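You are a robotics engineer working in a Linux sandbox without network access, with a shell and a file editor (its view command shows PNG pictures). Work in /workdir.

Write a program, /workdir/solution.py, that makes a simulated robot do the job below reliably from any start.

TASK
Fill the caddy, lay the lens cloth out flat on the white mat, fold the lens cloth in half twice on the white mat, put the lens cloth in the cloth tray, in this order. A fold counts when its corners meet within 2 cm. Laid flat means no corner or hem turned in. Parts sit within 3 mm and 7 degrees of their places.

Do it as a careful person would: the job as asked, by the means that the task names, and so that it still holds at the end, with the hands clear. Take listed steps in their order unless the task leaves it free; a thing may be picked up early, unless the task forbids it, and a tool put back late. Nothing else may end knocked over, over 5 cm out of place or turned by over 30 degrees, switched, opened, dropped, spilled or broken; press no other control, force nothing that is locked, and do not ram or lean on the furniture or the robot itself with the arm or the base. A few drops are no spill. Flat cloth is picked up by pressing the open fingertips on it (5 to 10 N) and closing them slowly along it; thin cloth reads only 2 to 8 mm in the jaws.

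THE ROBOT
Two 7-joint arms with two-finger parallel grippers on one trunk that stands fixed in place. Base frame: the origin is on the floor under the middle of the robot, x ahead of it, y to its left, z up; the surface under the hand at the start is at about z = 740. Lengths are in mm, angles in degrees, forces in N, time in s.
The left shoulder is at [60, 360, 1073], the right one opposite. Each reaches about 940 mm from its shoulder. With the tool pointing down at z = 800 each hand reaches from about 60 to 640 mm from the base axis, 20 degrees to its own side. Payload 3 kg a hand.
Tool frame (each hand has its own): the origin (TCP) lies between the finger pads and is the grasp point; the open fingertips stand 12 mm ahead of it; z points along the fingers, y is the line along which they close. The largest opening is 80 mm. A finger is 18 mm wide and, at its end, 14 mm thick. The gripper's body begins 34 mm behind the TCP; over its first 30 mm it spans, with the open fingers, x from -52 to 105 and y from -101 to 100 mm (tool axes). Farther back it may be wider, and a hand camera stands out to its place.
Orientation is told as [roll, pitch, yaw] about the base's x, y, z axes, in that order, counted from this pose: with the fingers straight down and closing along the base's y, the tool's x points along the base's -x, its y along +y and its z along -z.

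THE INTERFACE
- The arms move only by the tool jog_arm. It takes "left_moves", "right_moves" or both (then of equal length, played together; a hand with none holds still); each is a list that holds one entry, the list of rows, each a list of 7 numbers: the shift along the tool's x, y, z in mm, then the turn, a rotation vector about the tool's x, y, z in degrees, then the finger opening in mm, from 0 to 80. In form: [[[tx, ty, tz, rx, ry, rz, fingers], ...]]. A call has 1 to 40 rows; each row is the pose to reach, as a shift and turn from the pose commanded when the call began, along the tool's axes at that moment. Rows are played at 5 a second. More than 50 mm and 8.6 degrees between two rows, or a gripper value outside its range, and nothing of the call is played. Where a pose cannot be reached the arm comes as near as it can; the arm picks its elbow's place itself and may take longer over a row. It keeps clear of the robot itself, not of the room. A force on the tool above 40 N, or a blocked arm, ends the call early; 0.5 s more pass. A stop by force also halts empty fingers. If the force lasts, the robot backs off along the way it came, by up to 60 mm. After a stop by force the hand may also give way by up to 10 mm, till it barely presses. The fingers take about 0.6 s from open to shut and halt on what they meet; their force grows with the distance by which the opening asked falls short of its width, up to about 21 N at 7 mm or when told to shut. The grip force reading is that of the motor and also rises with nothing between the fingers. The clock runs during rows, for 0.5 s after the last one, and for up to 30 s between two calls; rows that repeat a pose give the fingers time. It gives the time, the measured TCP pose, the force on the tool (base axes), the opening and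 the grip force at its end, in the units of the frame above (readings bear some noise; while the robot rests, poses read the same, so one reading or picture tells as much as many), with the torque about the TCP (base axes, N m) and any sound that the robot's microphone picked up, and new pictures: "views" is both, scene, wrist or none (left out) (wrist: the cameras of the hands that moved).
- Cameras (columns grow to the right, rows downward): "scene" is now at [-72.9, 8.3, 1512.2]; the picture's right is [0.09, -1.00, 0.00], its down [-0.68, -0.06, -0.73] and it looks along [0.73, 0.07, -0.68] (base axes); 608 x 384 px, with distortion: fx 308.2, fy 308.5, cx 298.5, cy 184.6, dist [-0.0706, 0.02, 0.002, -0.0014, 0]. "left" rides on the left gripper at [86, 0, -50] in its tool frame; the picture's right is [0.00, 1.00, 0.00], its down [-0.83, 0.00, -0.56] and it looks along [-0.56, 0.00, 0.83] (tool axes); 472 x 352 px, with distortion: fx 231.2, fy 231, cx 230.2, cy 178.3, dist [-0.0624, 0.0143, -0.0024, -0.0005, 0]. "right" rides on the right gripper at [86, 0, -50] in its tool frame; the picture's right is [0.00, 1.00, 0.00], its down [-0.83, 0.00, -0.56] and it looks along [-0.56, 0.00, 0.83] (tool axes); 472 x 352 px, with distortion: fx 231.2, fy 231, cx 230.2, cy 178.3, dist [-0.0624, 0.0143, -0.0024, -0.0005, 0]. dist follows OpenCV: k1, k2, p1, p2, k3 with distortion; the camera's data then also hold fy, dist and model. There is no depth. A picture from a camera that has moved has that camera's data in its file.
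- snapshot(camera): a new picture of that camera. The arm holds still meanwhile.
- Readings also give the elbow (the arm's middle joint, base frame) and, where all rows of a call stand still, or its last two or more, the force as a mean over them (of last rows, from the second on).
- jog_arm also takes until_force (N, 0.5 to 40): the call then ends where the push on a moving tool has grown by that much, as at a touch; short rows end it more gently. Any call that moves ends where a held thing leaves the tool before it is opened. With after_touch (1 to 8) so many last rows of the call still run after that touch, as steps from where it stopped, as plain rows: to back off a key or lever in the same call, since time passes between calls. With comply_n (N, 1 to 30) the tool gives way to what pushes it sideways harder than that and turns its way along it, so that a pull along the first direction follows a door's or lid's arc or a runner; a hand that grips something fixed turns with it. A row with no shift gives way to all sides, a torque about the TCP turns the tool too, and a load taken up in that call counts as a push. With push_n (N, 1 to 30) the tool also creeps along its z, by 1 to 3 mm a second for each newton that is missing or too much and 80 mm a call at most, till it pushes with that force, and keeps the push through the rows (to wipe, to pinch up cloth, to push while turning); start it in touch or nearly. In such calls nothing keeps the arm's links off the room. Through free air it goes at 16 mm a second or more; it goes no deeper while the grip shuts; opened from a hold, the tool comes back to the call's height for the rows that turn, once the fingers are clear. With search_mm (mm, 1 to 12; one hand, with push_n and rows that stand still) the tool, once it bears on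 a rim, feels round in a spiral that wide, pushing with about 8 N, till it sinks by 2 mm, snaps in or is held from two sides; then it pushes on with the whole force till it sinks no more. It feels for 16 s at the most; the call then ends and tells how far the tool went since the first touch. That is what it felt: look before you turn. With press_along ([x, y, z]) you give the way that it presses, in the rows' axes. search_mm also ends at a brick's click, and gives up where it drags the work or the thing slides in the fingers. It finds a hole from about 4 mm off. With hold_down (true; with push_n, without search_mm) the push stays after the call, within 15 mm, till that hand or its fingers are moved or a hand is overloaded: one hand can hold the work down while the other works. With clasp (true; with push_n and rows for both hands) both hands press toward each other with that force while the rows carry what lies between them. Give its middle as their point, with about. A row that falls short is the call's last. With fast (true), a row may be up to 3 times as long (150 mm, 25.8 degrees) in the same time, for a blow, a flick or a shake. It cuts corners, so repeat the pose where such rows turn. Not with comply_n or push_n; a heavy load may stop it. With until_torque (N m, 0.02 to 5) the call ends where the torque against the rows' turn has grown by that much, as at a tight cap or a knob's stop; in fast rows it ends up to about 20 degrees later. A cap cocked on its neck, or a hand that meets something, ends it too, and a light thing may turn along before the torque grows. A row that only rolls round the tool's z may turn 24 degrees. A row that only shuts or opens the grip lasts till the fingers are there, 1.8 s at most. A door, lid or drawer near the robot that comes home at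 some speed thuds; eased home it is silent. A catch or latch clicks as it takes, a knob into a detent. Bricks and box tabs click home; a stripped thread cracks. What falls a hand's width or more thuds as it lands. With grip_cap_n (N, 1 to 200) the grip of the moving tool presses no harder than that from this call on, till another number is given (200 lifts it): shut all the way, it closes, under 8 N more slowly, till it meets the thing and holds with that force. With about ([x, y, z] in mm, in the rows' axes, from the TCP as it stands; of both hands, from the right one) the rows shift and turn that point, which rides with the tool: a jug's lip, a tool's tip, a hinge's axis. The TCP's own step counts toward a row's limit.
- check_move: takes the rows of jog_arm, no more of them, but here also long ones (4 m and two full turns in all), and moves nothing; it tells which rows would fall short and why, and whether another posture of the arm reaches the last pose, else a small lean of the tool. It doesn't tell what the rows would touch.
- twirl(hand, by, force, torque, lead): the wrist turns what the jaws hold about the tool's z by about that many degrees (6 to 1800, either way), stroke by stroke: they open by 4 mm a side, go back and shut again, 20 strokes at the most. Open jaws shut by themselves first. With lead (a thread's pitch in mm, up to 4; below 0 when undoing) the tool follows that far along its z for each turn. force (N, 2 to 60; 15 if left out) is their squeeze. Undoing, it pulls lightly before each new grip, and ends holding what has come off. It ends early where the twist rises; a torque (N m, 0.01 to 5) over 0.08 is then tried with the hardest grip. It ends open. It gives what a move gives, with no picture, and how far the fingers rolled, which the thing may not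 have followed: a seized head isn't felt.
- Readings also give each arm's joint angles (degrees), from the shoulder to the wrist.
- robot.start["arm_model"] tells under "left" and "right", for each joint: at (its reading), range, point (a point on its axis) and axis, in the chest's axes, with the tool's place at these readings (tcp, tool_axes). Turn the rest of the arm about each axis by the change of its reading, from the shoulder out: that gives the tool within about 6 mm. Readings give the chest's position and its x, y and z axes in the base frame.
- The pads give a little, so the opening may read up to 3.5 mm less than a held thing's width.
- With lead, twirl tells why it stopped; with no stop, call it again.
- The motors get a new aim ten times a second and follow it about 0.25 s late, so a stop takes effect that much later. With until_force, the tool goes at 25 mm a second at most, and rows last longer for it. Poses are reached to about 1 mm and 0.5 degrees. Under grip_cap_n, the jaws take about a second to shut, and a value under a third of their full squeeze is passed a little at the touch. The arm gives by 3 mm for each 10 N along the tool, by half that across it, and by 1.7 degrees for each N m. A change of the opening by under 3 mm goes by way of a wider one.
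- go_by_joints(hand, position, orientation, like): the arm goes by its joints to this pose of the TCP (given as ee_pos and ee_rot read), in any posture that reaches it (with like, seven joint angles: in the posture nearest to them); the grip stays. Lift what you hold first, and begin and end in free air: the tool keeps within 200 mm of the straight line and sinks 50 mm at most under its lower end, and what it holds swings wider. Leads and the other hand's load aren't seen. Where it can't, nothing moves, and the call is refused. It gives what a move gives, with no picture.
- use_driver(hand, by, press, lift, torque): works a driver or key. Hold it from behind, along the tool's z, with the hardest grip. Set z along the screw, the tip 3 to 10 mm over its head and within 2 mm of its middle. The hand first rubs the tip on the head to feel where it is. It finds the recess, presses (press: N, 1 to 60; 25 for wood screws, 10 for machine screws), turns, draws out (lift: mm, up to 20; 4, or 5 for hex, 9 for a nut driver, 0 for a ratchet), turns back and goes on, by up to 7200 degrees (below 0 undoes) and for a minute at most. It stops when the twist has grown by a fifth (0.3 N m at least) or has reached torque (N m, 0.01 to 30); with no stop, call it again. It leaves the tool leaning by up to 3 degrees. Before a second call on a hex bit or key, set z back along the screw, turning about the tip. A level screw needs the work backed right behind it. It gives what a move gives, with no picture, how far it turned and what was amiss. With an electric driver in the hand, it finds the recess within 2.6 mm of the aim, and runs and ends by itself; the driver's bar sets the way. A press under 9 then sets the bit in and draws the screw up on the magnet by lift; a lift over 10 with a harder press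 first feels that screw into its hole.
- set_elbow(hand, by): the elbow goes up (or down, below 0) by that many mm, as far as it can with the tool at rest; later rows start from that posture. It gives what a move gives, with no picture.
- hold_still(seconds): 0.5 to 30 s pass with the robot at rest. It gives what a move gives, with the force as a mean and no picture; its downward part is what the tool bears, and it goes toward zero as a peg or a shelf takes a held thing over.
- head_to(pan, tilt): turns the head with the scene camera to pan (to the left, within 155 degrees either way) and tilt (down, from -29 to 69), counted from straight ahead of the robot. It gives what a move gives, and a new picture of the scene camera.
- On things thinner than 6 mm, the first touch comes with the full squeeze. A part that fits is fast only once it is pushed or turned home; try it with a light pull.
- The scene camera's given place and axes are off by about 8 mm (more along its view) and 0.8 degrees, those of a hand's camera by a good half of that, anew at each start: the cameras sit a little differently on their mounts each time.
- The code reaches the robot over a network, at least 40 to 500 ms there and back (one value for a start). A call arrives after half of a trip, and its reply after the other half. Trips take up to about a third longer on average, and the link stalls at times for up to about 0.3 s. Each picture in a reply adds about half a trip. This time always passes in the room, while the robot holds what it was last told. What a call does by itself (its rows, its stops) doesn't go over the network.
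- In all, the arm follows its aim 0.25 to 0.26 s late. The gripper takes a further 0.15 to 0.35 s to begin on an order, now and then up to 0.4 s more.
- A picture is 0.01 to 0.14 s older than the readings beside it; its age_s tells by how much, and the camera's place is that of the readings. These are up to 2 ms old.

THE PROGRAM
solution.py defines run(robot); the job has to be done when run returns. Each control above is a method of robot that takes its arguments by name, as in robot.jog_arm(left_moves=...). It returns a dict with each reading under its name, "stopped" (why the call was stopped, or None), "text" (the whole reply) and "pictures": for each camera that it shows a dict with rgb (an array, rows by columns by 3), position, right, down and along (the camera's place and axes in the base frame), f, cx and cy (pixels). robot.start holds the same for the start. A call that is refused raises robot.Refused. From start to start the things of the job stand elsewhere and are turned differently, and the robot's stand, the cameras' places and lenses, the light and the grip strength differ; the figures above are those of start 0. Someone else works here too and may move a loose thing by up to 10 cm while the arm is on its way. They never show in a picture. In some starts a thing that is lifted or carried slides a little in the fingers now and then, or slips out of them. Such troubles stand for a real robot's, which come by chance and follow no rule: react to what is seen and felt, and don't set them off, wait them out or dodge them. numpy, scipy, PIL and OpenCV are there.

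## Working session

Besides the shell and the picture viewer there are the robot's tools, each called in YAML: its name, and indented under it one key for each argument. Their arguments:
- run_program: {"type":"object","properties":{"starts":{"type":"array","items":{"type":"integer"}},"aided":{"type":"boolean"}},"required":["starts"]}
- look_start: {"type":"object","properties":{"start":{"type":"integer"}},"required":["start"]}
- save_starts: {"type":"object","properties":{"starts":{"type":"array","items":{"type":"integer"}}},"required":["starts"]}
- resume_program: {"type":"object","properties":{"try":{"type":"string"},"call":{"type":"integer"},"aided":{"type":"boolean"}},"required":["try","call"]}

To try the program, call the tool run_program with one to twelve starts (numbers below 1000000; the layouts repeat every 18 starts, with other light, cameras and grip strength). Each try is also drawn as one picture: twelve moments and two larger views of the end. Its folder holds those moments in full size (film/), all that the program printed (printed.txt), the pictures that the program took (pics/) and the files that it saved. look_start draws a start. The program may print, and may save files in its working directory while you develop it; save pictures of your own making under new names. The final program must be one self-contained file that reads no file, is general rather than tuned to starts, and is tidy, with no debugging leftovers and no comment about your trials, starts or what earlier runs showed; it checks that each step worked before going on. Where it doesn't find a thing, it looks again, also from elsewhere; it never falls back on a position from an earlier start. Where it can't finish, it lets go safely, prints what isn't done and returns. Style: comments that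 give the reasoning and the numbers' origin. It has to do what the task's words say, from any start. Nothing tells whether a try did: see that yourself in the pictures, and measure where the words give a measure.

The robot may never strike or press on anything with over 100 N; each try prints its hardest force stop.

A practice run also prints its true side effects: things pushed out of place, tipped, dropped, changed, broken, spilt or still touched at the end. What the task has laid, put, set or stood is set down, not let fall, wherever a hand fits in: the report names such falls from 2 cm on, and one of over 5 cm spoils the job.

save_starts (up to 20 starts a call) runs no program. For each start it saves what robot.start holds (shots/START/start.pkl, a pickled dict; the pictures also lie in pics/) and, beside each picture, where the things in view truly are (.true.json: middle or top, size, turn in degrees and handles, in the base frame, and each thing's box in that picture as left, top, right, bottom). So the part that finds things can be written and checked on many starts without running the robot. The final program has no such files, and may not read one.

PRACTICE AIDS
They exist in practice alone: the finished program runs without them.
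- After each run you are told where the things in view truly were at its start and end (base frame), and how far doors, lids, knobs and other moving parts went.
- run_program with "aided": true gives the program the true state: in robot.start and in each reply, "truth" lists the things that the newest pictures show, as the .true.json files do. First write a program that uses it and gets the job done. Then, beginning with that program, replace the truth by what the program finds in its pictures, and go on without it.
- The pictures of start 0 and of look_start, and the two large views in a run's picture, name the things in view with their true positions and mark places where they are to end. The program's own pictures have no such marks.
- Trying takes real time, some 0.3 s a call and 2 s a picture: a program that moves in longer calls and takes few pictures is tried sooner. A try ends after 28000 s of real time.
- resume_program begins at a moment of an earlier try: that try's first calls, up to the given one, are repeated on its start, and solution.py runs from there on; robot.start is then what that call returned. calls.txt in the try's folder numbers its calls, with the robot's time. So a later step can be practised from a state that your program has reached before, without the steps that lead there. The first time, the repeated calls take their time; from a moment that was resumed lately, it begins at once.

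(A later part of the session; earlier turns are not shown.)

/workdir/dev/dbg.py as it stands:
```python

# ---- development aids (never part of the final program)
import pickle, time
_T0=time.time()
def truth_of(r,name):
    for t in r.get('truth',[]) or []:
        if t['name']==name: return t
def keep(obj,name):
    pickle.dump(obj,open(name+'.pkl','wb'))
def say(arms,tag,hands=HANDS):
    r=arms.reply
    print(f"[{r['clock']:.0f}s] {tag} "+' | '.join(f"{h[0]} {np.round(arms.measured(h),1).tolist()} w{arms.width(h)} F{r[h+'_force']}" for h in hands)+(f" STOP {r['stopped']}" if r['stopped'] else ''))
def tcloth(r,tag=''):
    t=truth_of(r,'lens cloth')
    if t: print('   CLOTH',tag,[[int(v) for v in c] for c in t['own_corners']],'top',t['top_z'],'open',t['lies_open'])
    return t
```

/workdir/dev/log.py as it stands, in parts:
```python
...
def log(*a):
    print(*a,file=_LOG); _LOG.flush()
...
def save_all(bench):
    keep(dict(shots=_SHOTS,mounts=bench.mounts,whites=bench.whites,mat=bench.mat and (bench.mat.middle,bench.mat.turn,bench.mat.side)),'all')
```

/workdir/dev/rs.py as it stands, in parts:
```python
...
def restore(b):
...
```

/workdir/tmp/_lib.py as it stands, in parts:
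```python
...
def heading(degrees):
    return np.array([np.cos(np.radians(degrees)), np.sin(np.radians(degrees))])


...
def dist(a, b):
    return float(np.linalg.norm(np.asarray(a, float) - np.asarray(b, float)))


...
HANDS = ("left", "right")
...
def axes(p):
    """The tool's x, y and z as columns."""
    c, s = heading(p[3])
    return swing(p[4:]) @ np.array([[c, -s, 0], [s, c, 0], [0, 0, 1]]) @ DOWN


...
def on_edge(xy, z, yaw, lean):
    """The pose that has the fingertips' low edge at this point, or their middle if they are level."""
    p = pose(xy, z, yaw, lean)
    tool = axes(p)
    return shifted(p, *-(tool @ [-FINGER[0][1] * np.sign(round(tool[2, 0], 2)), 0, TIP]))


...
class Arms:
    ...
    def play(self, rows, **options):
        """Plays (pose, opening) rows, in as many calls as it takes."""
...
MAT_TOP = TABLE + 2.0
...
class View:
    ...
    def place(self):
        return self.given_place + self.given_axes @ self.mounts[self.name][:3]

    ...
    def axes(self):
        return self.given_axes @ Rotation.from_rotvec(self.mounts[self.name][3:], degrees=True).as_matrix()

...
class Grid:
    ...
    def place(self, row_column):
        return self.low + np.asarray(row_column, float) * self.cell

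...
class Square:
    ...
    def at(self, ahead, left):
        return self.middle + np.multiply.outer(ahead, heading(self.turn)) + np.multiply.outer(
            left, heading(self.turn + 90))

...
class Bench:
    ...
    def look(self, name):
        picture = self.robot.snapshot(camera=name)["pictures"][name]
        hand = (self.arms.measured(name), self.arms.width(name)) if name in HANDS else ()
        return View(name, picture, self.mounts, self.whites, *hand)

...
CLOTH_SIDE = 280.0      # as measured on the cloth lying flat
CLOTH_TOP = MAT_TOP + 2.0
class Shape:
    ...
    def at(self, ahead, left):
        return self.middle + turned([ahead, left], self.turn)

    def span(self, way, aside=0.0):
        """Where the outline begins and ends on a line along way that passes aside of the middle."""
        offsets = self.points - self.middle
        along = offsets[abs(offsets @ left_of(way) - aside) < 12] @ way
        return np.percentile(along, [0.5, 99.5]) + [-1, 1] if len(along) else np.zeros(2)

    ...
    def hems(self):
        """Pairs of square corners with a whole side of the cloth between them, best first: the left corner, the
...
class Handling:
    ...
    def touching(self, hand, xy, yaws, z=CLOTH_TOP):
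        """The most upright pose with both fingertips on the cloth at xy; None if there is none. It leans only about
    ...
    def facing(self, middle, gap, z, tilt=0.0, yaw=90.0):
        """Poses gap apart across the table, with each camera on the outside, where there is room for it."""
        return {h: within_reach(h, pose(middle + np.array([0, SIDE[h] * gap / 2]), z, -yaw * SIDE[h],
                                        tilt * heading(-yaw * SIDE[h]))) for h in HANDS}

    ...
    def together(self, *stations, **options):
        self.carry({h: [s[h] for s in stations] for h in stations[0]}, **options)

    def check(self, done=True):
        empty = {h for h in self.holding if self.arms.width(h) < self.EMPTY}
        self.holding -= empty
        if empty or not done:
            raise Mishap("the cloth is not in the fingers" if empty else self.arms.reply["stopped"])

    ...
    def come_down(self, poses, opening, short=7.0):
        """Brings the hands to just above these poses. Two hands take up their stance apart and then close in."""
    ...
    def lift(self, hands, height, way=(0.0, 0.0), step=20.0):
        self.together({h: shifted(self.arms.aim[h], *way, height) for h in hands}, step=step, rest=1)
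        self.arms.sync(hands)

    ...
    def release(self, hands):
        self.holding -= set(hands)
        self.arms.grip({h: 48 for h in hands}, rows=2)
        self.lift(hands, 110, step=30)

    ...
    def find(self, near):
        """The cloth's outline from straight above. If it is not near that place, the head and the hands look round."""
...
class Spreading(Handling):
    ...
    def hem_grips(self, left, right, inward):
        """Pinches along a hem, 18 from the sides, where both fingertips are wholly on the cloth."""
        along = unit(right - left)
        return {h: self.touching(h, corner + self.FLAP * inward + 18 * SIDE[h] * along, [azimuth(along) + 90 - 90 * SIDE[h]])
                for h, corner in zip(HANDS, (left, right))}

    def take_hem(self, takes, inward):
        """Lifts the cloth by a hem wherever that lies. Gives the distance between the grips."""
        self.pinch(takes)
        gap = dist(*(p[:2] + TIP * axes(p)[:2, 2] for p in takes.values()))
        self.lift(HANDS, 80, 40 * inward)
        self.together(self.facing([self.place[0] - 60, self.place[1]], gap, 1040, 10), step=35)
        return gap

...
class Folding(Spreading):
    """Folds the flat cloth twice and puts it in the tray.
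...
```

```bash
cd /workdir; cat src/70_sheet.py; cat dev/mk.sh dev/cl.py dev/z3.py dev/full.py dev/log.py
```

```text
# ------------------------------------------------------------------------------------ seeing the cloth

CLOTH_SIDE = 280.0      # as measured on the cloth lying flat
CLOTH_TOP = MAT_TOP + 2.0


class Shape:
    """The cloth's outline on the table, as one picture shows it.

    middle, turn and size are those of the smallest rectangle round it; size[0] runs ahead and size[1] across.
    """

    def __init__(self, view, z=CLOTH_TOP):
        self.grid = Grid((400, -800), (1080, 800), 2.0)
        shown = self.grid.of(view, view.mask("clear"), z) > 0.99
        yellow = self.grid.of(view, view.mask("yellow"), z) * shown
        labels, _ = ndimage.label(ndimage.binary_opening(ndimage.gaussian_filter(yellow, 0.7) > 0.5))
        self.mask = ndimage.binary_fill_holes(labels == 1 + np.argmax(np.bincount(labels.ravel(), minlength=2)[1:]))
        self.points = self.grid.xy[self.mask]
        self.share = len(self.points) * (self.grid.cell / CLOTH_SIDE) ** 2      # of the flat cloth's area
        self.found = self.share > 0.08
        if self.found:
            self.whole = shown[ndimage.binary_dilation(self.mask, iterations=2)].all()
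            self.depth = ndimage.distance_transform_edt(self.mask) * self.grid.cell
            rings, _ = cv2.findContours(self.mask.astype(np.uint8), cv2.RETR_EXTERNAL, cv2.CHAIN_APPROX_NONE)
            self.rim = self.grid.place(rings[0][:, 0, ::-1])
            self.turn = wrap(cv2.minAreaRect(self.rim.astype(np.float32))[2], 90)
            local = turned(self.rim, -self.turn)
            self.middle = turned((local.min(0) + local.max(0)) / 2, self.turn)
            self.size = np.ptp(local, axis=0) + self.grid.cell

    def at(self, ahead, left):
        return self.middle + turned([ahead, left], self.turn)

    def span(self, way, aside=0.0):
        """Where the outline begins and ends on a line along way that passes aside of the middle."""
        offsets = self.points - self.middle
        along = offsets[abs(offsets @ left_of(way) - aside) < 12] @ way
        return np.percentile(along, [0.5, 99.5]) + [-1, 1] if len(along) else np.zeros(2)

    def blunt(self):
        """The most that a corner of the rectangle lacks, as the leg of the triangle that is cut off."""
        local = turned(self.rim - self.middle, -self.turn)
        return self.size.sum() / 2 - min((local @ way).max() for way in ((1, 1), (1, -1), (-1, 1), (-1, -1)))

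    def is_oblong(self, least, most, fill):
        return bool(np.all((least <= self.size) & (self.size <= most))
                    and self.share * CLOTH_SIDE ** 2 >= fill * self.size.prod())

    def corners(self):
        """The outline's sharp points: their places, the ways into the cloth from them and their angles."""
        radius = 40.0
        disc = spread((radius, 2), (radius, 2))
        disc = disc[np.linalg.norm(disc, axis=1) <= radius]
        filled = self.grid.value(self.mask, self.rim[:, None] + disc)
        angles = 360 * filled.mean(1)
        sharpest = ndimage.minimum_filter1d(angles, 25, mode="wrap")
        found = []
        for i in np.flatnonzero((angles == sharpest) & (angles < 150)):
            if all(dist(self.rim[i], other[0]) > 20 for other in found):
                found.append((self.rim[i], unit(filled[i] @ disc), angles[i]))
        return found

    def hems(self):
        """Pairs of square corners with a whole side of the cloth between them, best first: the left corner, the
        right one and the way into the cloth."""
        found = []
        for (a, into_a, angle_a), (b, into_b, angle_b) in itertools.combinations(self.corners(), 2):
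            along = unit(b - a)
            inward = left_of(along) * np.sign(left_of(along) @ (into_a + into_b))
            skew = max(abs(wrap(azimuth(into) - azimuth(inward + way)))
                       for into, way in ((into_a, along), (into_b, -along)))
            outside = np.max((a - self.rim) @ inward)
            # In turn: the side's length, the corners' angles, their directions, and cloth beyond the hem.
            flaws = np.array([abs(dist(a, b) - CLOTH_SIDE) / 35, max(abs(angle_a - 98), abs(angle_b - 98)) / 30,
                              skew / 28, outside / 25])
            if flaws.max() < 1:
                found.append((flaws.sum(), *((a, b) if a[1] > b[1] else (b, a)), inward))
        return [f[1:] for f in sorted(found, key=lambda f: f[0])]


def hanging_tip(views, top):
    """The lowest point of the cloth that hangs from top, and the cloth's middle 20 above that; None if there is none.

    Space that any picture shows to be free of yellow is carved away. What stays is close to the cloth round its
    lowest point, if one camera is about level with that.
    """
    cell = 3.0
    space = top[:3] + spread((150, cell), (150, cell))[:, None] @ np.eye(3)[:2] + np.outer(
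        np.arange(-60, TABLE - top[2], -cell), [0, 0, 1])
    kept, shown = np.ones(space.shape[:2], bool), np.zeros(space.shape[:2])
    for view in views:
        pixels = view.pixels(space[kept])
        clear = sample(view.mask("clear"), pixels) > 0.99
        shown[kept] += clear
        kept[kept] = ~clear | (sample(ndimage.maximum_filter(view.mask("yellow"), 3), pixels) > 0.3)
    side = int(np.sqrt(len(space)))
    labels, _ = ndimage.label((kept & (shown == len(views))).reshape(side, side, -1), np.ones((3, 3, 3)))
    sizes = np.bincount(labels.ravel(), minlength=2)[1:]
    if sizes.max() < 60:
        return None
    cloth = space[labels.reshape(kept.shape) == 1 + sizes.argmax()]
    low = np.sort(cloth[:, 2])[3]
    tip = cloth[cloth[:, 2] <= low + cell].mean(0)
    slice_ = cloth[(abs(cloth[:, 2] - low - 20) < 7) & (np.linalg.norm(cloth - tip, axis=1) < 45)]
    return tip, slice_.mean(0) if len(slice_) else tip

#!/bin/bash
cd /workdir; cat $(ls src/*.py | grep -v 99_) dev/dbg.py dev/log.py "$@" > solution.py; python3 -c "import py_compile;py_compile.compile('solution.py',doraise=True)" && python3 -m pyflakes solution.py 2>/dev/null | head

# ---- cloth experiment helpers
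def tc(truth):
    t=truth_of({'truth':truth},'lens cloth')
    if not t: return ''
    c=np.array(t['own_corners'],float); d=cdist(c,c)
    return f"TRUE {[[int(x) for x in q[:2]] for q in c]} sides {[int(d[i,i-1]) for i in range(4)]} max {d.max():.0f} top {t['top_z']:.0f} open {t['lies_open']}"
def desc(s,tag=''):
    if not s.found: return log(tag,'no shape')
    log(f'[{_CLOCK[0]:.0f}s c{_CLOCK[1]}] {tag} shot {len(_SHOTS)-1} a{s.share:.3f} at',s.middle.round().astype(int).tolist(),f't{s.turn:.0f}',s.size.round().astype(int).tolist(),f'blunt {s.blunt():.0f} hems {len(s.hems())}','' if s.whole else 'PART',tc(_SHOTS[-1]['truth']))
_fi=Handling.find
def _fi2(self,near):
    s=_fi(self,near); desc(s,'SEE'); return s
Handling.find=_fi2
_ht=hanging_tip
def hanging_tip(views,top):
    r=_ht(views,top)
    t=truth_of({'truth':views[-1].truth},'lens cloth'); log(f'  tip shot {len(_SHOTS)-1}',r and r[0].round().astype(int).tolist(),t and [int(x) for x in min(t['own_corners'],key=lambda c:c[2])])
    return r
_ca=Handling.carry
def _ca2(self,ways,**k):
    _ca(self,ways,**k)
    for h,w in ways.items():
        g=w[-1][0] if isinstance(w[-1],tuple) else w[-1]; e=self.arms.measured(h)-g
        if np.abs(e).max()>9: log(f'   c{_CLOCK[1]} off',h,g.round().astype(int).tolist(),e.round().astype(int).tolist(),[int(a) for a in self.arms.reply[h+'_joint angles']])
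Handling.carry=_ca2
_pi=Handling.pinch
def _pi2(self,takes,*a,**k):
    try: _pi(self,takes,*a,**k)
    finally: log(f'  c{_CLOCK[1]} pinch',*[f'{h[0]} {self.arms.measured(h).round().astype(int).tolist()} w{self.arms.width(h)}' for h in takes])
Handling.pinch=_pi2
def _mark(cls,*names):
    for n in names:
        def mk(f,n=n):
            def g(self,*a,**k):
                log(f'  > {n} c{_CLOCK[1]}')
                try: return f(self,*a,**k)
                except Mishap as e: log(f'  MISHAP c{_CLOCK[1]} in {n}:',e,[self.arms.width(h) for h in HANDS]); raise
            return g
        setattr(cls,n,mk(getattr(cls,n)))
_mark(Spreading,'gather','hold_diagonal','hold_neighbours','take_hem','lay_away','lay_home'); _mark(Folding,'fold_first','fold_second','stow','slide_tray')
trace(Spreading,'stretch')
def begin(robot):
    if 'left_ee_pos' not in robot.start: robot.start=robot.hold_still(seconds=.5)
    global _T0; _T0=time.time()
    return Bench(Spy(robot))
def corners_log(b,tag,ang=90,hand='right'):
    v=b.look(hand); t=truth_of({'truth':v.truth},'lens cloth')
    if not t: log(tag,'no truth'); return
    c=np.array(t['own_corners'],float); l=turned(c[:,:2]-c[:,:2].mean(0),-ang)
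    log(tag,'shot',v.shot,'along',l[:,0].round().astype(int).tolist(),'across',l[:,1].round().astype(int).tolist(),'z',c[:,2].astype(int).tolist(),'max',round(cdist(c,c).max()),'top',t['top_z'],'at',c[:,:2].mean(0).round())

_ft=Folding.find_tray
def _ft2(self,*a):
    t=_ft(self,*a); q=truth_of({'truth':_SHOTS[-1]['truth']},'clean tray') or {}; log(f'  c{_CLOCK[1]} tray shot {len(_SHOTS)-1}',t.middle.round().tolist(),t.turn,'TRUE',{k:v for k,v in q.items() if k in ('top','middle','turn','turned_deg','turn_deg','yaw')}); return t
Folding.find_tray=_ft2
def run(robot):
    b=begin(robot); A=b.arms; restore(b)
    try:
        f=Folding(b); s=f.find(np.array([700,80.]))
        pl=A.play
        def pl2(rows,**k):
            if k.get('push_n')==5: v=b.look('left'); b.look('right'); log(' before',v.shot,tc(v.truth))
            return pl(rows,**k)
        A.play=pl2
        for k in (dict(),dict(),dict()):
            hem=max(s.hems(),key=lambda h:h[2][0]); s=f.find(f.lay_home(f.take_hem(f.hem_grips(*hem),hem[2]),**k))
    except (Trouble,Mishap) as e: print('TROUBLE',e); b.look('left'); b.look('right')
    finally: save_all(b); print(round(time.time()-_T0))
def run(robot):
    b=begin(robot)
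    try:
        b.survey(); Filling(b).run(); log('filled',f'c{_CLOCK[1]} {_CLOCK[0]:.0f}s real {time.time()-_T0:.0f}')
        keep(dict(obstacles=b.obstacles,tray=(b.tray.middle,b.tray.turn)),'bench')
        Folding(b).run(); log(f'DONE c{_CLOCK[1]} {_CLOCK[0]:.0f}s')
        b.park(*HANDS)
    except (Trouble,Mishap,robot.Refused) as e: log('TROUBLE',e); print('TROUBLE',e); b.look('left'); b.look('right'); b.look('scene')
    finally: save_all(b); log('real',round(time.time()-_T0))

_LOG=open('log.txt','w')
def log(*a):
    print(*a,file=_LOG); _LOG.flush()
def fmt(v):
    if isinstance(v,np.ndarray): return str(np.round(v,1).tolist()) if v.size<=12 else f'<{v.shape}>'
    if isinstance(v,(float,np.floating)): return f'{v:.2f}'
    if isinstance(v,(list,tuple)): return '('+', '.join(fmt(x) for x in v[:8])+')'
    if isinstance(v,dict): return '{'+', '.join(f'{k}:{fmt(x)}' for k,x in v.items())+'}'
    if hasattr(v,'name'): return str(v.name)
    return str(v)[:60]
_CLOCK=[0,0]; _CAP=[1500,1e9]; _JOINTS=open('joints.txt','w')
def trace(cls,*names):
    for n in names:
        def mk(f,n=n):
            def g(self,*a,**k):
                r=f(self,*a,**k); log(f'[{_CLOCK[0]:.0f}s c{_CLOCK[1]}] {n}{fmt(a)} -> {fmt(r)}'); return r
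            return g
        setattr(cls,n,mk(getattr(cls,n)))
class Spy:
    def __init__(s,r): s._r=r; s.start=r.start; s.Refused=r.Refused; s.last=None
    def __getattr__(s,n):
        f=getattr(s._r,n)
        def g(**k):
            global _T0
            r=f(**k); _CLOCK[1]+=1; s.last=r
            if _CLOCK[1]==1: _T0=time.time()
            if isinstance(r,dict) and 'clock' in r:
                _CLOCK[0]=r['clock']
                if n!='snapshot': print(_CLOCK[1],round(r['clock']),n[:4],*[(np.round(r[h+'_ee_pos']).astype(int).tolist(),np.round(r[h+'_joint angles']).astype(int).tolist()) for h in HANDS],file=_JOINTS,flush=True)
                if time.time()-_T0>_CAP[0] or r['clock']>_CAP[1]: _CAP[0]=_CAP[1]=1e9; raise Trouble('dev time cap')
                if r.get('stopped') and 'as much as was asked' not in str(r['stopped']) : log(f'[{r["clock"]:.0f}s c{_CLOCK[1]}] !! {n} stopped: {r["stopped"]}')
                if r.get('sound'): log('   sound',r['sound'])
            return r
        return g
_look=Bench.look; _SHOTS=[]
def _look2(self,name):
    v=_look(self,name); r=self.robot.last
    _SHOTS.append(dict(name=name,pic=r['pictures'][name],tool=v.tool,opening=v.opening,truth=r.get('truth'),clock=_CLOCK[0],call=_CLOCK[1]))
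    v.shot=len(_SHOTS)-1; v.truth=r.get('truth'); return v
Bench.look=_look2
def save_all(bench):
    keep(dict(shots=_SHOTS,mounts=bench.mounts,whites=bench.whites,mat=bench.mat and (bench.mat.middle,bench.mat.turn,bench.mat.side)),'all')
```

```bash
cd /workdir; cat src/10_arms.py
```

```text
# ---------------------------------------------------------------------------------------------- arms
#
# A pose is [x, y, z, yaw, lean_x, lean_y]: the tool points down, is turned by yaw about the vertical, and its
# fingers then swing toward the lean vector by that vector's length. The hand camera looks toward the azimuth
# "yaw" and the fingers close across it. Yaw is never wrapped, so straight lines between poses wind the wrist
# in a known way.

HANDS = ("left", "right")
SIDE = {"left": 1.0, "right": -1.0}
OTHER = {"left": "right", "right": "left"}
SHOULDER = {h: np.array([60.0, 360.0 * SIDE[h], 1073.0]) for h in HANDS}
DOWN = np.diag([-1.0, 1.0, -1.0])
TIP = 12.0              # the fingertips stand this far ahead of the TCP
# Sections of a finger from its tip back: tool z, half its width, and how far its inner and outer faces lie outside
# the pad's plane. The tip's figures are the task's, the flare behind the pad was read from the hand cameras.
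FINGER = ((12.0, 9.0, 0.0, 14.0), (-9.0, 9.0, 0.0, 16.0), (-34.0, 11.0, 6.0, 30.0))
PALM = ((-52.0, 105.0), (-101.0, 101.0), (-200.0, -34.0))      # the task's figures, taken on up to the wrist
# Within that box the hand is a flat body and, as the pictures show, a narrow bracket with the camera.
BODY, BRACKET = ((-52.0, 52.0), *PALM[1:]), (PALM[0], (-28.0, 28.0), PALM[2])
# From the arm model: shoulder to wrist centre at full stretch, and the wrist centre's offsets from the TCP.
STRETCH, WRIST_BACK, WRIST_ASIDE = 719.0, 207.0, 88.0
# The last joint turns from -209 to 119, so yaw may differ this much from the arm's own azimuth (left arm;
# the right one is its mirror image). 20 degrees are kept in hand, since the elbow's place shifts the limit.
YAW_RANGE = (-189.0, 99.0)


def pose(xy, z, yaw=0.0, lean=(0.0, 0.0)):
    return np.array([xy[0], xy[1], z, yaw, lean[0], lean[1]], float)


def shifted(p, x=0.0, y=0.0, z=0.0):
    return p + [x, y, z, 0, 0, 0]


def at_height(p, z):
    return shifted(p, z=z - p[2])


def swing(lean):
    return Rotation.from_rotvec([lean[1], -lean[0], 0.0], degrees=True).as_matrix()


def axes(p):
    """The tool's x, y and z as columns."""
    c, s = heading(p[3])
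    return swing(p[4:]) @ np.array([[c, -s, 0], [s, c, 0], [0, 0, 1]]) @ DOWN


def pose_of(position, rotation, near_yaw):
    z = rotation[:, 2]
    lean = unit(z[:2]) * np.degrees(np.arccos(np.clip(-z[2], -1, 1)))
    yaw = azimuth((swing(lean).T @ rotation @ DOWN)[:, 0])
    return np.array([*position, near_yaw + wrap(yaw - near_yaw), *lean])


def tipped(p, pivot, toward, degrees):
    """The pose turned about a pivot, so that what stood upright leans that way."""
    turn = swing(-degrees * np.asarray(toward))
    return pose_of(pivot + turn @ (p[:3] - pivot), turn @ axes(p), p[3])


def spun(p, pivot, degrees):
    """The pose turned about the vertical through a pivot."""
    return pose(pivot + turned(p[:2] - pivot, degrees), p[2], p[3] + degrees, turned(p[4:], degrees))


def on_edge(xy, z, yaw, lean):
    """The pose that has the fingertips' low edge at this point, or their middle if they are level."""
    p = pose(xy, z, yaw, lean)
    tool = axes(p)
    return shifted(p, *-(tool @ [-FINGER[0][1] * np.sign(round(tool[2, 0], 2)), 0, TIP]))


def outward(hand, xy):
    return unit(np.asarray(xy[:2]) - SHOULDER[hand][:2])


def spare_reach(hand, p):
    """How much farther the arm could stretch at this pose; below 0 it falls short."""
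    z = axes(p)[:, 2]
    to_shoulder = SHOULDER[hand] - (p[:3] - WRIST_BACK * z)
    along = to_shoulder @ z
    return STRETCH - np.hypot(along, np.linalg.norm(to_shoulder - along * z) - WRIST_ASIDE)


def yaw_room(hand, p):
    """Degrees left before the wrist's stop."""
    turn = SIDE[hand] * (p[3] - azimuth(outward(hand, p)))
    return min(turn - YAW_RANGE[0], YAW_RANGE[1] - turn)


def within_reach(hand, p, spare=15.0, most=70.0):
    """The pose, leaned outward just as far as the reach needs."""
    q = p.copy()
    while spare_reach(hand, q) < spare and np.linalg.norm(q[4:]) < most:
        q[4:] += outward(hand, q)
    return q


def hand_gap(p, opening, points, palm=PALM):
    """The least room between the hand and these points; below 0 they would touch."""
    q = (points - p[:3]) @ axes(p)
    heights, half, inner, outer = np.array(FINGER[::-1]).T
    x, y, z = abs(q[:, 0]), abs(q[:, 1]) - opening / 2, q[:, 2]
    fingers = [x - np.interp(z, heights, half), np.interp(z, heights, inner) - y, y - np.interp(z, heights, outer),
               z - TIP]
    low, high = np.array(palm).T
    return float(min(np.max(fingers, 0).min(), np.maximum(low - q, q - high).max(1).min()))


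def palm_corners(p):
    return p[:3] + np.array(list(itertools.product(*PALM))) @ axes(p).T


def palm_height(p):
    return palm_corners(p)[:, 2].min()


class Arms:
    """Moves the hands through poses and keeps the newest readings."""

    def __init__(self, robot):
        self.robot = robot
        self.reply = robot.start
        self.aim = {h: np.zeros(6) for h in HANDS}
        self.opening = {h: float(np.clip(robot.start[h + "_gripper_width"], 0, 80)) for h in HANDS}
        self.sync(HANDS)

    def measured(self, hand):
        rotation = Rotation.from_euler("xyz", self.reply[hand + "_ee_rot"], degrees=True).as_matrix() @ DOWN
        return pose_of(self.reply[hand + "_ee_pos"], rotation, self.aim[hand][3])

    def width(self, hand):
        return self.reply[hand + "_gripper_width"]

    def force(self, hand):
        return np.array(self.reply[hand + "_force"], float)

    def move(self, ways, step=45.0, turn=8.0, rest=0, **options):
        """ways: for each hand a list of poses, or of (pose, opening); both lists are played in step.

        step and turn are the most that a row may shift and turn, rest the number of rows that stand still at
        the end. Tells whether the way was played to its end.
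        """
        rows = {h: [(self.aim[h], self.opening[h])] for h in ways}
        for leg in zip(*ways.values()):
            goals = {h: w if isinstance(w, tuple) else (w, rows[h][-1][1]) for h, w in zip(ways, leg)}
            gaps = {h: goals[h][0] - rows[h][-1][0] for h in ways}
            count = max(max(np.linalg.norm(d[:3]) / step, (abs(d[3]) + np.linalg.norm(d[4:])) / turn, 1)
                        for d in gaps.values())
            count = int(np.ceil(count - 1e-6))
            for h in ways:
                start = rows[h][-1][0]
                rows[h] += [(start + gaps[h] * (i + 1) / count, goals[h][1]) for i in range(count)]
        return self.play({h: r[1:] + r[-1:] * rest for h, r in rows.items()}, **options)

    def play(self, rows, **options):
        """Plays (pose, opening) rows, in as many calls as it takes."""
        while any(rows.values()):
            moves = {h: self._relative(h, r[:40]) for h, r in rows.items()}
            count = min(len(m) for m in moves.values())
            self.reply = self.robot.jog_arm(**{h + "_moves": [m[:count]] for h, m in moves.items()}, **options)
            for h in rows:
                goal, self.opening[h] = rows[h][count - 1]
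                self.aim[h] = goal.copy()
                # After a stop, a push or a pose out of reach the robot aims at where the tool has got to.
                astray = dist(self.measured(h)[:3], goal[:3]) > 12
                if self.reply["stopped"] or "push_n" in options or astray:
                    self.aim[h] = self.measured(h)
            if self.reply["stopped"]:
                return False
            rows = {h: r[count:] for h, r in rows.items()}
        return True

    def _relative(self, hand, rows):
        """Rows in the tool's axes, as far as a rotation vector tells them without doubt (under a half turn)."""
        start, base, out = self.aim[hand], axes(self.aim[hand]), []
        for p, opening in rows:
            turn = Rotation.from_matrix(base.T @ axes(p)).as_rotvec(degrees=True)
            if np.linalg.norm(turn) > 165:
                break
            out.append([float(v) for v in (*(base.T @ (p[:3] - start[:3])), *turn, np.clip(opening, 0, 80))])
        return out

    def go(self, hand, *way, **options):
        return self.move({hand: list(way)}, **options)

    def trim(self, hand, goal):
        """Takes out what is left between the resting tool and the goal."""
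        for _ in range(2):
            now = self.measured(hand)
            if dist(now[:3], goal[:3]) < 0.4 and dist(now[3:], goal[3:]) < 0.4:
                break
            self.aim[hand] = now
            self.go(hand, goal, rest=2)
        self.aim[hand] = goal.copy()

    def sync(self, hands):
        """Takes the aim from the readings. After a push they agree only once the tool is in free air again."""
        for hand in hands:
            self.aim[hand] = self.measured(hand)

    def grip(self, openings, rows=3, **options):
        """Sets the fingers of one hand or of both, with the tool standing still."""
        return self.play({h: [(self.aim[h], w)] * rows for h, w in openings.items()}, **options)

    def set_posture(self, hand, slack):
        """Swings the elbow to 20 degrees outside its top place, if it has wandered off by more than slack.

        Left to itself it drifts with each turn of the hand, till a joint is at its stop or, with the hands side by
        side, the forearms touch. Both arms read alike when they stand as mirror images.
        """
        bearing = -SIDE[hand] * azimuth(outward(hand, self.aim[hand]))
        like = [bearing - 20, 35.0, 22.0, 100.0, -20.0, 50.0, bearing + 20 + SIDE[hand] * self.aim[hand][3]]
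        if np.abs(np.subtract(self.reply[hand + "_joint angles"], like))[[0, 2]].max() > slack:
            with contextlib.suppress(self.robot.Refused):
                self.reply = self.robot.go_by_joints(hand=hand, position=list(self.reply[hand + "_ee_pos"]),
                                                     orientation=list(self.reply[hand + "_ee_rot"]),
                                                     like=[float(a) for a in like])
                self.sync([hand])

    def wait(self, seconds):
        self.reply = self.robot.hold_still(seconds=seconds)
```

```bash
cd /workdir; grep -n "def " old/src_1945/80_cloth.py | tail -12; sed -n '/def spread/,/def gather/p;/def drag/,$p' old/src_1945/80_cloth.py | head -120
```

```text
203:    def take_lowest(self, holder):
211:        def aside(point, back, across=0.0):
242:    def drop_end(self, hand):
247:    def stretch(self, most):
256:    def hold_diagonal(self, holder):
268:    def lay_toward(self, gap, depth, end):
274:    def hold_neighbours(self, gap):
296:    def hem_grips(self, shape):
308:    def take_hem(self, takes, inward):
316:    def lay_away(self, gap):
328:    def iron(self, shape):
352:    def drag(self, starts, ends, force=4.0):
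    def spread(self, shape):
        """One step toward a flat cloth, chosen by how it lies. Gives where it lies then."""
        if shape.is_oblong(240, 300, 0.88) and self.drags < 5:
            self.drags += 1
            return self.iron(shape)
        self.drags = 0
        takes = self.hem_grips(shape)
        if takes and self.relays < 2:
            self.relays += 1
            return self.lay_away(self.take_hem(*takes))
        self.relays = 0
        gap = self.hold_neighbours(self.hold_diagonal(self.gather(shape)))
        end = np.array([self.mat.middle[0] - 190, self.lane])
        self.lay_toward(gap - 4, CLOTH_SIDE - 25, end)
        self.release(HANDS)
        return end + [90, 0]

    def gather(self, shape):
    def drag(self, starts, ends, force=4.0):
        """Presses the shut fingertips on the cloth and slides it along. They move the top layer alone."""
        arms = self.arms
        self.come_down(starts, 0, short=5)
        count = int(max(dist(starts[h][:2], ends[h][:2]) for h in HANDS) / 8) + 2
        shares = [0] * 5 + list(np.linspace(0, 1, count)[1:]) + [1]
        self.check(arms.play({h: [(arms.aim[h] + share * (ends[h] - starts[h]), 0) for share in shares] for h in HANDS},
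                             push_n=force))
        self.lift(HANDS, 50, step=25)
```

```bash
cd /workdir; grep -h "SEE" runs/*/log.txt | grep -o "a0\.[0-9]* .*open [A-Za-z0-9.]*" | awk '{print $1, $NF}' | sort | awk '$1>"a0.84"' | tr '\n' ';' | head -c 2500; echo; cat dev/z1.py dev/z2.py | head -70
```

```text
a0.843 0.86;a0.846 0.87;a0.850 0.88;a0.851 0.86;a0.891 0.95;a0.892 0.94;a0.892 0.95;a0.893 0.95;a0.894 0.94;a0.894 0.95;a0.895 0.94;a0.895 0.94;a0.895 0.94;a0.895 0.94;a0.895 0.94;a0.895 0.94;a0.895 0.94;a0.895 0.95;a0.896 0.94;a0.898 0.94;a0.899 0.94;a0.908 0.94;a0.908 0.94;a0.908 0.96;a0.917 0.95;a0.921 0.97;a0.922 0.97;a0.922 0.98;a0.929 0.98;a0.929 0.99;a0.931 0.98;a0.933 0.97;a0.935 0.99;a0.937 0.98;a0.937 1.0;a0.939 0.99;a0.940 1.0;a0.942 0.98;a0.943 0.99;a0.943 0.99;a0.943 0.99;a0.944 1.0;a0.946 1.0;a0.950 1.0;a0.950 1.0;a0.951 1.0;a0.954 1.0;a0.954 1.0;a0.954 1.0;a0.956 1.0;a0.957 1.0;a0.958 0.99;a0.959 1.0;a0.959 1.0;a0.959 1.0;a0.960 1.0;a0.960 1.0;a0.962 1.0;a0.962 1.0;a0.964 1.0;a0.964 1.0;a0.965 1.0;a0.966 1.0;a0.966 1.0;a0.967 1.0;a0.967 1.0;a0.967 1.0;
def lay_home(self,gap,retreat=0,back=35,force=5,inset=42,open0=60,drag=25):
    arms=self.arms; y=self.place[1]
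    hem=self.place[0]-CLOTH_SIDE/2
    xf=hem+inset+open0/2+drag; body=CLOTH_SIDE-inset-open0/2
    xt=xf+body+10
    st=[(xt,body+47),(xt,body+17),(xt-50,body-20),(xf+15,55),(xf-retreat,36),(xf,18)]
    self.together(self.facing([xt-120,y],gap,MAT_TOP+body+60),self.facing([st[0][0],y],gap,MAT_TOP+st[0][1]),step=30,rest=4)
    self.together(*[self.facing([x,y],gap,MAT_TOP+z) for x,z in st[1:]],step=20,rest=1)
    v=self.bench.look('right'); log(' before open',v.shot,tc(v.truth))
    self.holding=set(); arms.sync(HANDS)
    end=hem+(inset-open0/2)+35-xf
    rows=[(0,0)]*4+[(back*w/70,w) for w in (8,16,24,32,40,50,60,70,70,70)]+[(x,70) for x in np.linspace(back,end,int((back-end)/8)+1)[1:]]+[(end,70)]*2
    ok=arms.play({h:[(shifted(arms.aim[h],x),w) for x,w in rows] for h in HANDS},push_n=force)
    v=self.bench.look('right'); log(' after',ok,v.shot,[arms.force(h).round().tolist() for h in HANDS],tc(v.truth))
    self.lift(HANDS,60,step=25)
def near_takes(self,truth,inset=42):
    c=np.array(truth_of({'truth':truth},'lens cloth')['own_corners'],float)[:,:2]; c=c[np.argsort(c[:,0])[:2]]; left,right=c[np.argsort(-c[:,1])]
    along=unit(right-left); inward=left_of(along)
    return {h:self.touching(h,k+inset*inward+18*SIDE[h]*along,[azimuth(along)+90-90*SIDE[h]]) for h,k in zip(HANDS,(left,right))},inward
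def run(robot):
    b=begin(robot); A=b.arms; restore(b)
    try:
        f=Folding(b); f.place[0]=725; s=f.find(np.array([700,80.]))
        for k in (dict(back=35),dict(back=0,retreat=15),dict(back=35,retreat=15)):
            takes,inward=near_takes(f,_SHOTS[-1]['truth']); f.pinch(takes,opening=60)
            gap=dist(*(p[:2] for p in takes.values())); f.lift(HANDS,80,40*inward)
            f.together(f.facing([720,f.place[1]],gap,1020),step=35,rest=1); log(k,gap)
            lay_home(f,gap,**k); s=f.find(f.place)
    except (Trouble,Mishap) as e: print('TROUBLE',e); b.look('left'); b.look('right')
    finally: save_all(b); print(round(time.time()-_T0))
def corner_pinch(self,truth,d=29,op=50):
    arms=self.arms
    c=np.array(truth_of({'truth':truth},'lens cloth')['own_corners'],float)[:,:2]; c=c[np.argsort(c[:,0])[:2]]; left,right=c[np.argsort(-c[:,1])]
    along=unit(right-left); inward=left_of(along)
    takes={h:on_edge(k+d*unit(inward+SIDE[h]*along),CLOTH_TOP,azimuth(inward+SIDE[h]*along),10*unit(inward+SIDE[h]*along)) for h,k in zip(HANDS,(left,right))}
    self.come_down(takes,op)
    ws=[op]*6+list(np.arange(op-4,0,-4))+[0,0,0]; lag=[op,op]+ws
    ok=arms.play({h:[(shifted(arms.aim[h],*(SIDE[h]*along*(op-l)*.354)),w) for w,l in zip(ws,lag)] for h in HANDS},push_n=7.5)
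    if not ok: arms.grip({h:0 for h in HANDS},rows=2)
    v=self.bench.look('left'); log(' pinched',ok,v.shot,[arms.width(h) for h in HANDS],tc(v.truth))
    self.holding=set(HANDS); self.check()
    gap=dist(*(arms.aim[h][:2] for h in HANDS)); self.lift(HANDS,80,40*inward); return gap
def lay_home(self,gap,press=4,op=50,drag=15,d=36):
    arms=self.arms; y=self.place[1]
    def st(x,z): return {h:within_reach(h,pose((x,y+SIDE[h]*gap/2),MAT_TOP+z,-45*SIDE[h],10*heading(-45*SIDE[h]))) for h in HANDS}
    hem=self.place[0]-CLOTH_SIDE/2; xf=hem+d*.707+drag; body=245; xt=xf+body+20
    self.together(st(720,300),st(xt,body+47),step=30,rest=4)
    v=self.bench.look('left'); log(' hang',v.shot,[[int(x) for x in q] for q in truth_of({'truth':v.truth},'lens cloth')['own_corners']])
    self.together(*[st(*p) for p in [(xt,body+17),(xt-50,body-20),(xf+25,45),(xf,17)]],step=20,rest=1)
    v=self.bench.look('left'); log(' before open',v.shot,tc(v.truth))
    self.holding=set(); arms.sync(HANDS)
    ws=[0]*3+list(np.arange(6,op+1,6))+[op]*4; lag=[0,0]+ws
    ok=arms.play({h:[(shifted(arms.aim[h],-drag*l/op,SIDE[h]*l*.354*bool(press)),w) for w,l in zip(ws,lag)] for h in HANDS},**({'push_n':press} if press else {}))
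    v=self.bench.look('left'); log(' after',ok,v.shot,tc(v.truth))
    self.lift(HANDS,60,step=25)
def run(robot):
    b=begin(robot); A=b.arms; restore(b)
    try:
        f=Folding(b); f.place[0]=725; s=f.find(np.array([700,80.]))
        st={h:on_edge(np.array(xy),CLOTH_TOP,-90*SIDE[h],(0,-6*SIDE[h])) for h,xy in zip(HANDS,((600.,190),(605.,-48)))}
        f.drag(st,{h:shifted(p,25,6) for h,p in st.items()}); s=f.find(f.place)
        for k in (dict(press=4),dict(press=0),dict(press=4,drag=30)):
            gap=corner_pinch(f,_SHOTS[-1]['truth']); log(k,gap)
            lay_home(f,gap,**k); s=f.find(f.place)
    except (Trouble,Mishap) as e: print('TROUBLE',e); b.look('left'); b.look('right')
    finally: save_all(b); print(round(time.time()-_T0))
```

```bash
cd /workdir; sed -n '268,273p;316,351p' old/src_1945/80_cloth.py; cat dev/tops.py dev/last.sh; grep -n "SEE\|iron\|lay_away" runs/070_start16/log.txt | cut -c1-190 | head -14
```

```text
    def lay_toward(self, gap, depth, end):
        """Lays the hanging cloth down while drawing it toward the robot. Its lower edge has to meet the mat at a
        flat angle, or it would be rolled under."""
        stations = [(depth + 50, depth + 40), (depth + 50, depth + 8), (depth - 10, depth - 25), (25, 45), (0, 24)]
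        self.together(*[self.facing(end + [x, 0], gap, MAT_TOP + z, 8) for x, z in stations], step=30, rest=1)

    def lay_away(self, gap):
        """Lays the hanging cloth down away from the robot, as near to its place as the hands reach."""
        depth = CLOTH_SIDE - self.INSET[0]
        end = np.array([self.place[0] + CLOTH_SIDE / 2 - self.INSET[0], self.lane])
        while not all(np.linalg.norm(p[4:]) < 13 and self.fits(h, p)
                      for h, p in self.facing(end, gap, MAT_TOP + 22).items()) and end[0] > self.place[0]:
            end[0] -= 4
        stations = [(depth + 45, depth + 40), (depth + 45, depth + 8), (depth - 15, depth - 25), (15, 60), (0, 45), (0, 22)]
        self.together(*[self.facing(end - [x, 0], gap, MAT_TOP + z) for x, z in stations], step=25, rest=1)
        self.release(HANDS)
        return end + [self.INSET[0] - CLOTH_SIDE / 2, 0]

    def iron(self, shape):
        """Slides the cloth by the two corners of one hem, which draws out the rucks behind them. The far corners
        take it to its place; if it is there already, the near ones take it 50 back."""
        half = CLOTH_SIDE / 2
        end = 1 if shape.middle[0] + shape.size[0] / 2 < self.place[0] + half - 18 else -1
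        # The cloth lags 8 behind the fingertips.
        goal = self.place + [8 if end > 0 else min(-50, shape.middle[0] - shape.size[0] / 2 + half - 45 - self.place[0]), 0]
        goal[0] = max(goal[0], self.place[0] - 65)
        starts, ends = {}, {}
        for hand in HANDS:
            corner = np.array([end, SIDE[hand]])
            for inset in sorted(spread((40, 5), (20, 5)) + [60, 40], key=sum):
                start = shape.at(*corner * (shape.size / 2 - inset))
                finish = goal + corner * ([half, half + 1] - inset)
                far = finish if end > 0 else start
                p = shape.grid.value(shape.depth, start[None])[0] > 14 and [self.touching(hand, far, self.far_yaws(hand, far))]
                if p and p[0] is not None:
                    starts[hand], ends[hand] = (shifted(p[0], *(xy - far)) for xy in (start, finish))
                    break
            else:
                raise Mishap("the cloth's corners are out of reach")
        self.drag(starts, ends)
        return goal

# top-down rectified crops with the true corners: tops.py cols RUN:ids ...
import sys; sys.path.insert(0,'/workdir/dev')
from shots import *
cols=int(sys.argv[1]); ims=[]
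for a in sys.argv[2:]:
    run,ids=a.split(':'); vs,mat=load(run)
    for i in ids.split(','):
        v=vs[int(i)]; t=tr(v,'lens cloth'); c=np.array(t['own_corners']) if t else None
        mid=c[:,:2].mean(0) if t else mat.middle; n=280; k=1.45
        yy,xx=np.meshgrid(mid[1]+k*(n/2-np.arange(n)),mid[0]+k*(n/2-np.arange(n)))
        px=v.pixels(np.stack([xx,yy,np.full_like(xx,745)],-1)); im=np.clip(L.sample(v.rgb*215,px),0,255).astype(np.uint8)[...,::-1].copy()
        if t:
            for q in c:
                p=(int(n/2-(q[1]-mid[1])/k),int(n/2-(q[0]-mid[0])/k)); cv2.circle(im,p,3,(0,0,255),-1); cv2.putText(im,str(int(q[2]-742)),(p[0]+4,p[1]),0,.35,(255,0,0),1)
        cv2.putText(im,f'{run[-7:]} #{i} c{v.call}',(3,12),0,0.42,(0,0,0),1); ims.append(im)
sheet(ims,cols,'/workdir/tmp/a.png')
#!/bin/bash
# log and contact sheet of the newest run: last.sh cols scale ids
cd /workdir; date +%H:%M; r=$(ls runs | tail -1); echo $r; dev/lg.sh $r; python3 dev/shots.py tmp/a.png $1 $2 $r:$3
74:[166s c87] SEE shot 33 a0.325 at [595, -215] t35 [152, 218] blunt 73 hems 0  TRUE [[692, -250], [596, -316], [563, -292], [581, -95]] sides [192, 117, 42, 199] max 222 top 797 open 0.33
82:[218s c105] SEE shot 37 a0.190 at [694, 83] t29 [178, 125] blunt 62 hems 0  TRUE [[674, 20], [674, 11], [708, 73], [784, 63]] sides [125, 44, 70, 76] max 126 top 802 open 0.21
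99:[314s c148] SEE shot 47 a0.227 at [701, 24] t-22 [203, 121] blunt 53 hems 0  TRUE [[717, 51], [705, 19], [725, 75], [629, 100]] sides [100, 34, 60, 99] max 111 top 801 open 0.25
114:[424s c189] SEE shot 55 a0.764 at [636, 57] t-3 [224, 285] blunt 24 hems 2  TRUE [[754, 195], [739, -77], [567, -80], [581, 189]] sides [173, 272, 172, 269] max 333 top 755 open 0.8
117:  > lay_away c194
119:[458s c199] SEE shot 56 a0.850 at [732, 26] t2 [270, 282] blunt 36 hems 2  TRUE [[856, 162], [837, -79], [617, -120], [593, 151]] sides [263, 241, 223, 272] max 370 top 771 open 0.88
122:  > lay_away c204
124:[492s c209] SEE shot 57 a0.715 at [740, 39] t3 [236, 276] blunt 38 hems 1  TRUE [[803, 169], [844, -64], [635, -103], [626, 171]] sides [177, 236, 212, 274] max 321 top 771 open 0.73
141:[604s c251] SEE shot 65 a0.697 at [617, 48] t-4 [216, 291] blunt 33 hems 2  TRUE [[714, -87], [545, -91], [598, 170], [734, 187]] sides [274, 169, 266, 137] max 336 top 754 open 0.74
144:  > lay_away c256
148:[635s c261] SEE shot 66 a0.807 at [724, 32] t-2 [247, 284] blunt 24 hems 2  TRUE [[837, -94], [615, -106], [606, 165], [817, 158]] sides [252, 222, 271, 211] max 347 top 776 open 0.8
149:  > iron c261
151:[652s c267] SEE shot 67 a0.846 at [715, 34] t0 [260, 282] blunt 32 hems 3  TRUE [[835, -91], [608, -103], [586, 173], [818, 158]] sides [249, 227, 276, 232] max 363 top 771 open 0.87
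152:  > iron c267
```

```bash
cd /workdir; cat > dev/a1.py <<'E'
def lay_in(self,gap,end,depth=206):
    stations=[(depth+30,depth+40),(depth+30,depth+8),(depth-30,depth-25),(25,50),(0,24)]
    self.together(*[self.facing([end+x,self.place[1]],gap,MAT_TOP+z) for x,z in stations],step=30,rest=1)
    self.release(HANDS)
def pull(self,shape,inset=22,force=6):
    arms,hand=self.arms,self.near_hand
    far=shape.span(heading(shape.turn))[1]
    start=shape.at(far-inset,0); goal=self.place+[CLOTH_SIDE/2-inset+4,0]
    end=self.touching(hand,goal,[self.mat.turn]); lean=np.linalg.norm(end[4:])
    begin=on_edge(start,CLOTH_TOP,shape.turn,lean*heading(shape.turn))
    log(' pull',start.round(),goal.round(),lean)
    self.come_down({hand:begin},76,short=5)
    n=int(dist(start,goal)/9)+2; p=arms.aim[hand]
    self.check(arms.play({hand:[(p+s*(end-begin),76) for s in [0]*5+list(np.linspace(0,1,n)[1:])+[1]]},push_n=force,press_along=(-axes(begin)[2]).tolist()))
    self.lift([hand],60,step=25)
def run(robot):
    b=begin(robot); A=b.arms; restore(b)
    try:
        f=Folding(b); s=f.find(np.array([700,80.]))
        for end in (555,500,570):
            hem=max(s.hems(),key=lambda h:h[2][0]); lay_in(f,f.take_hem(f.hem_grips(*hem),hem[2]),end)
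            s=f.find(np.array([650,f.place[1]])); pull(f,s); s=f.find(f.place)
    except (Trouble,Mishap) as e: print('TROUBLE',e); b.look('left'); b.look('right')
    finally: save_all(b); print(round(time.time()-_T0))
E
dev/mk.sh dev/cl.py dev/rs.py dev/a1.py
```

```text
(no output)
```

resume_program:
  try: "074_start16"
  call: 183
  aided: true

```text
start 16: the program ran to its end; ended at 565 s after 60 calls; force stops 0; side effects: none; picture: runs/076_start16/film.png
truly, at the start (base frame, mm): air blower middle [692.0, 411.0, 794.0], turned -64.0 degrees; fluid bottle middle [668.0, 549.0, 782.0], turned -121.0 degrees; swab tube middle [655.0, 301.0, 780.0], turned 85.0 degrees; dust brush middle [741.0, 160.0, 775.0], turned 176.0 degrees; tissue pack middle [695.0, 341.0, 770.0], turned -177.0 degrees; lens cloth middle [609.0, -225.0, 757.0], its own corners [[692.0, -250.0, 741.0], [596.0, -316.0, 752.0], [563.0, -292.0, 741.0], [581.0, -95.0, 764.0]], 33% lying open; white mat top [740.0, 100.0, 742.0], turned -90.0 degrees; clean tray top [851.0, -208.0, 744.0], turned -90.0 degrees; caddy middle [810.0, 415.0, 752.0], turned -90.0 degrees
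truly, at the end (base frame, mm): air blower middle [810.0, 508.0, 802.0], turned -64.0 degrees; fluid bottle middle [809.0, 453.0, 790.0], turned -121.0 degrees; swab tube middle [809.0, 406.0, 788.0], turned 85.0 degrees; dust brush middle [810.0, 363.0, 781.0], turned 175.0 degrees; tissue pack middle [809.0, 321.0, 778.0], turned 180.0 degrees; lens cloth middle [723.0, 82.0, 744.0], its own corners [[591.0, -46.0, 743.0], [846.0, -57.0, 743.0], [859.0, 217.0, 743.0], [585.0, 212.0, 743.0]], 95% lying open; white mat top [740.0, 100.0, 742.0], turned -90.0 degrees; clean tray top [851.0, -208.0, 744.0], turned -90.0 degrees
309
```

```bash
cd /workdir; grep -v "pinch\| > " runs/076_start16/log.txt | cut -c1-200; python3 dev/tops.py 4 076_start16:0,1,2,3,4,5,6
```

```text
[413s c4] SEE shot 1 a0.585 at [681, 92] t4 [176, 287] blunt 21 hems 2  TRUE [[605, -53], [772, -33], [755, 231], [589, 222]] sides [275, 168, 264, 166] max 321 top 779 open 0.62
[450s c15] SEE shot 2 a0.751 at [642, 81] t-3 [227, 280] blunt 34 hems 2  TRUE [[581, -51], [741, -63], [762, 210], [571, 221]] sides [272, 160, 273, 191] max 331 top 770 open 0.8
 pull [732.  76.] [847.  83.] 18.0
[464s c22] SEE shot 3 a0.934 at [724, 83] t0 [278, 276] blunt 16 hems 4  TRUE [[586, -53], [852, -57], [860, 219], [588, 215]] sides [268, 266, 276, 272] max 386 top 757 open 0.97
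[501s c34] SEE shot 4 a0.633 at [601, 80] t-5 [197, 275] blunt 38 hems 1  TRUE [[513, -42], [683, -64], [704, 209], [525, 214]] sides [256, 211, 273, 207] max 338 top 749 open 0.65
 pull [675.  73.] [847.  83.] 18.0
[517s c41] SEE shot 5 a0.891 at [715, 67] t6 [288, 268] blunt 25 hems 4  TRUE [[584, -68], [854, -55], [829, 215], [560, 179]] sides [248, 270, 271, 271] max 376 top 756 open 0.94
[531s c45] !! jog_arm stopped: stopped in row 17 (left hand): the held thing left the tool; the commanded pose is now the measured one
[532s c46] !! jog_arm stopped: stopped in row 2 (right hand): the held thing left the tool; the commanded pose is now the measured one
[549s c53] SEE shot 6 a0.733 at [659, 78] t-3 [233, 273] blunt 42 hems 2  TRUE [[586, -46], [752, -66], [779, 207], [581, 210]] sides [256, 167, 274, 198] max 325 top 771 open 0.78
 pull [751.  73.] [847.  83.] 18.0
[564s c60] SEE shot 7 a0.907 at [725, 81] t0 [280, 272] blunt 26 hems 3  TRUE [[591, -46], [846, -57], [859, 217], [585, 212]] sides [258, 255, 274, 274] max 375 top 757 open 0.95
```

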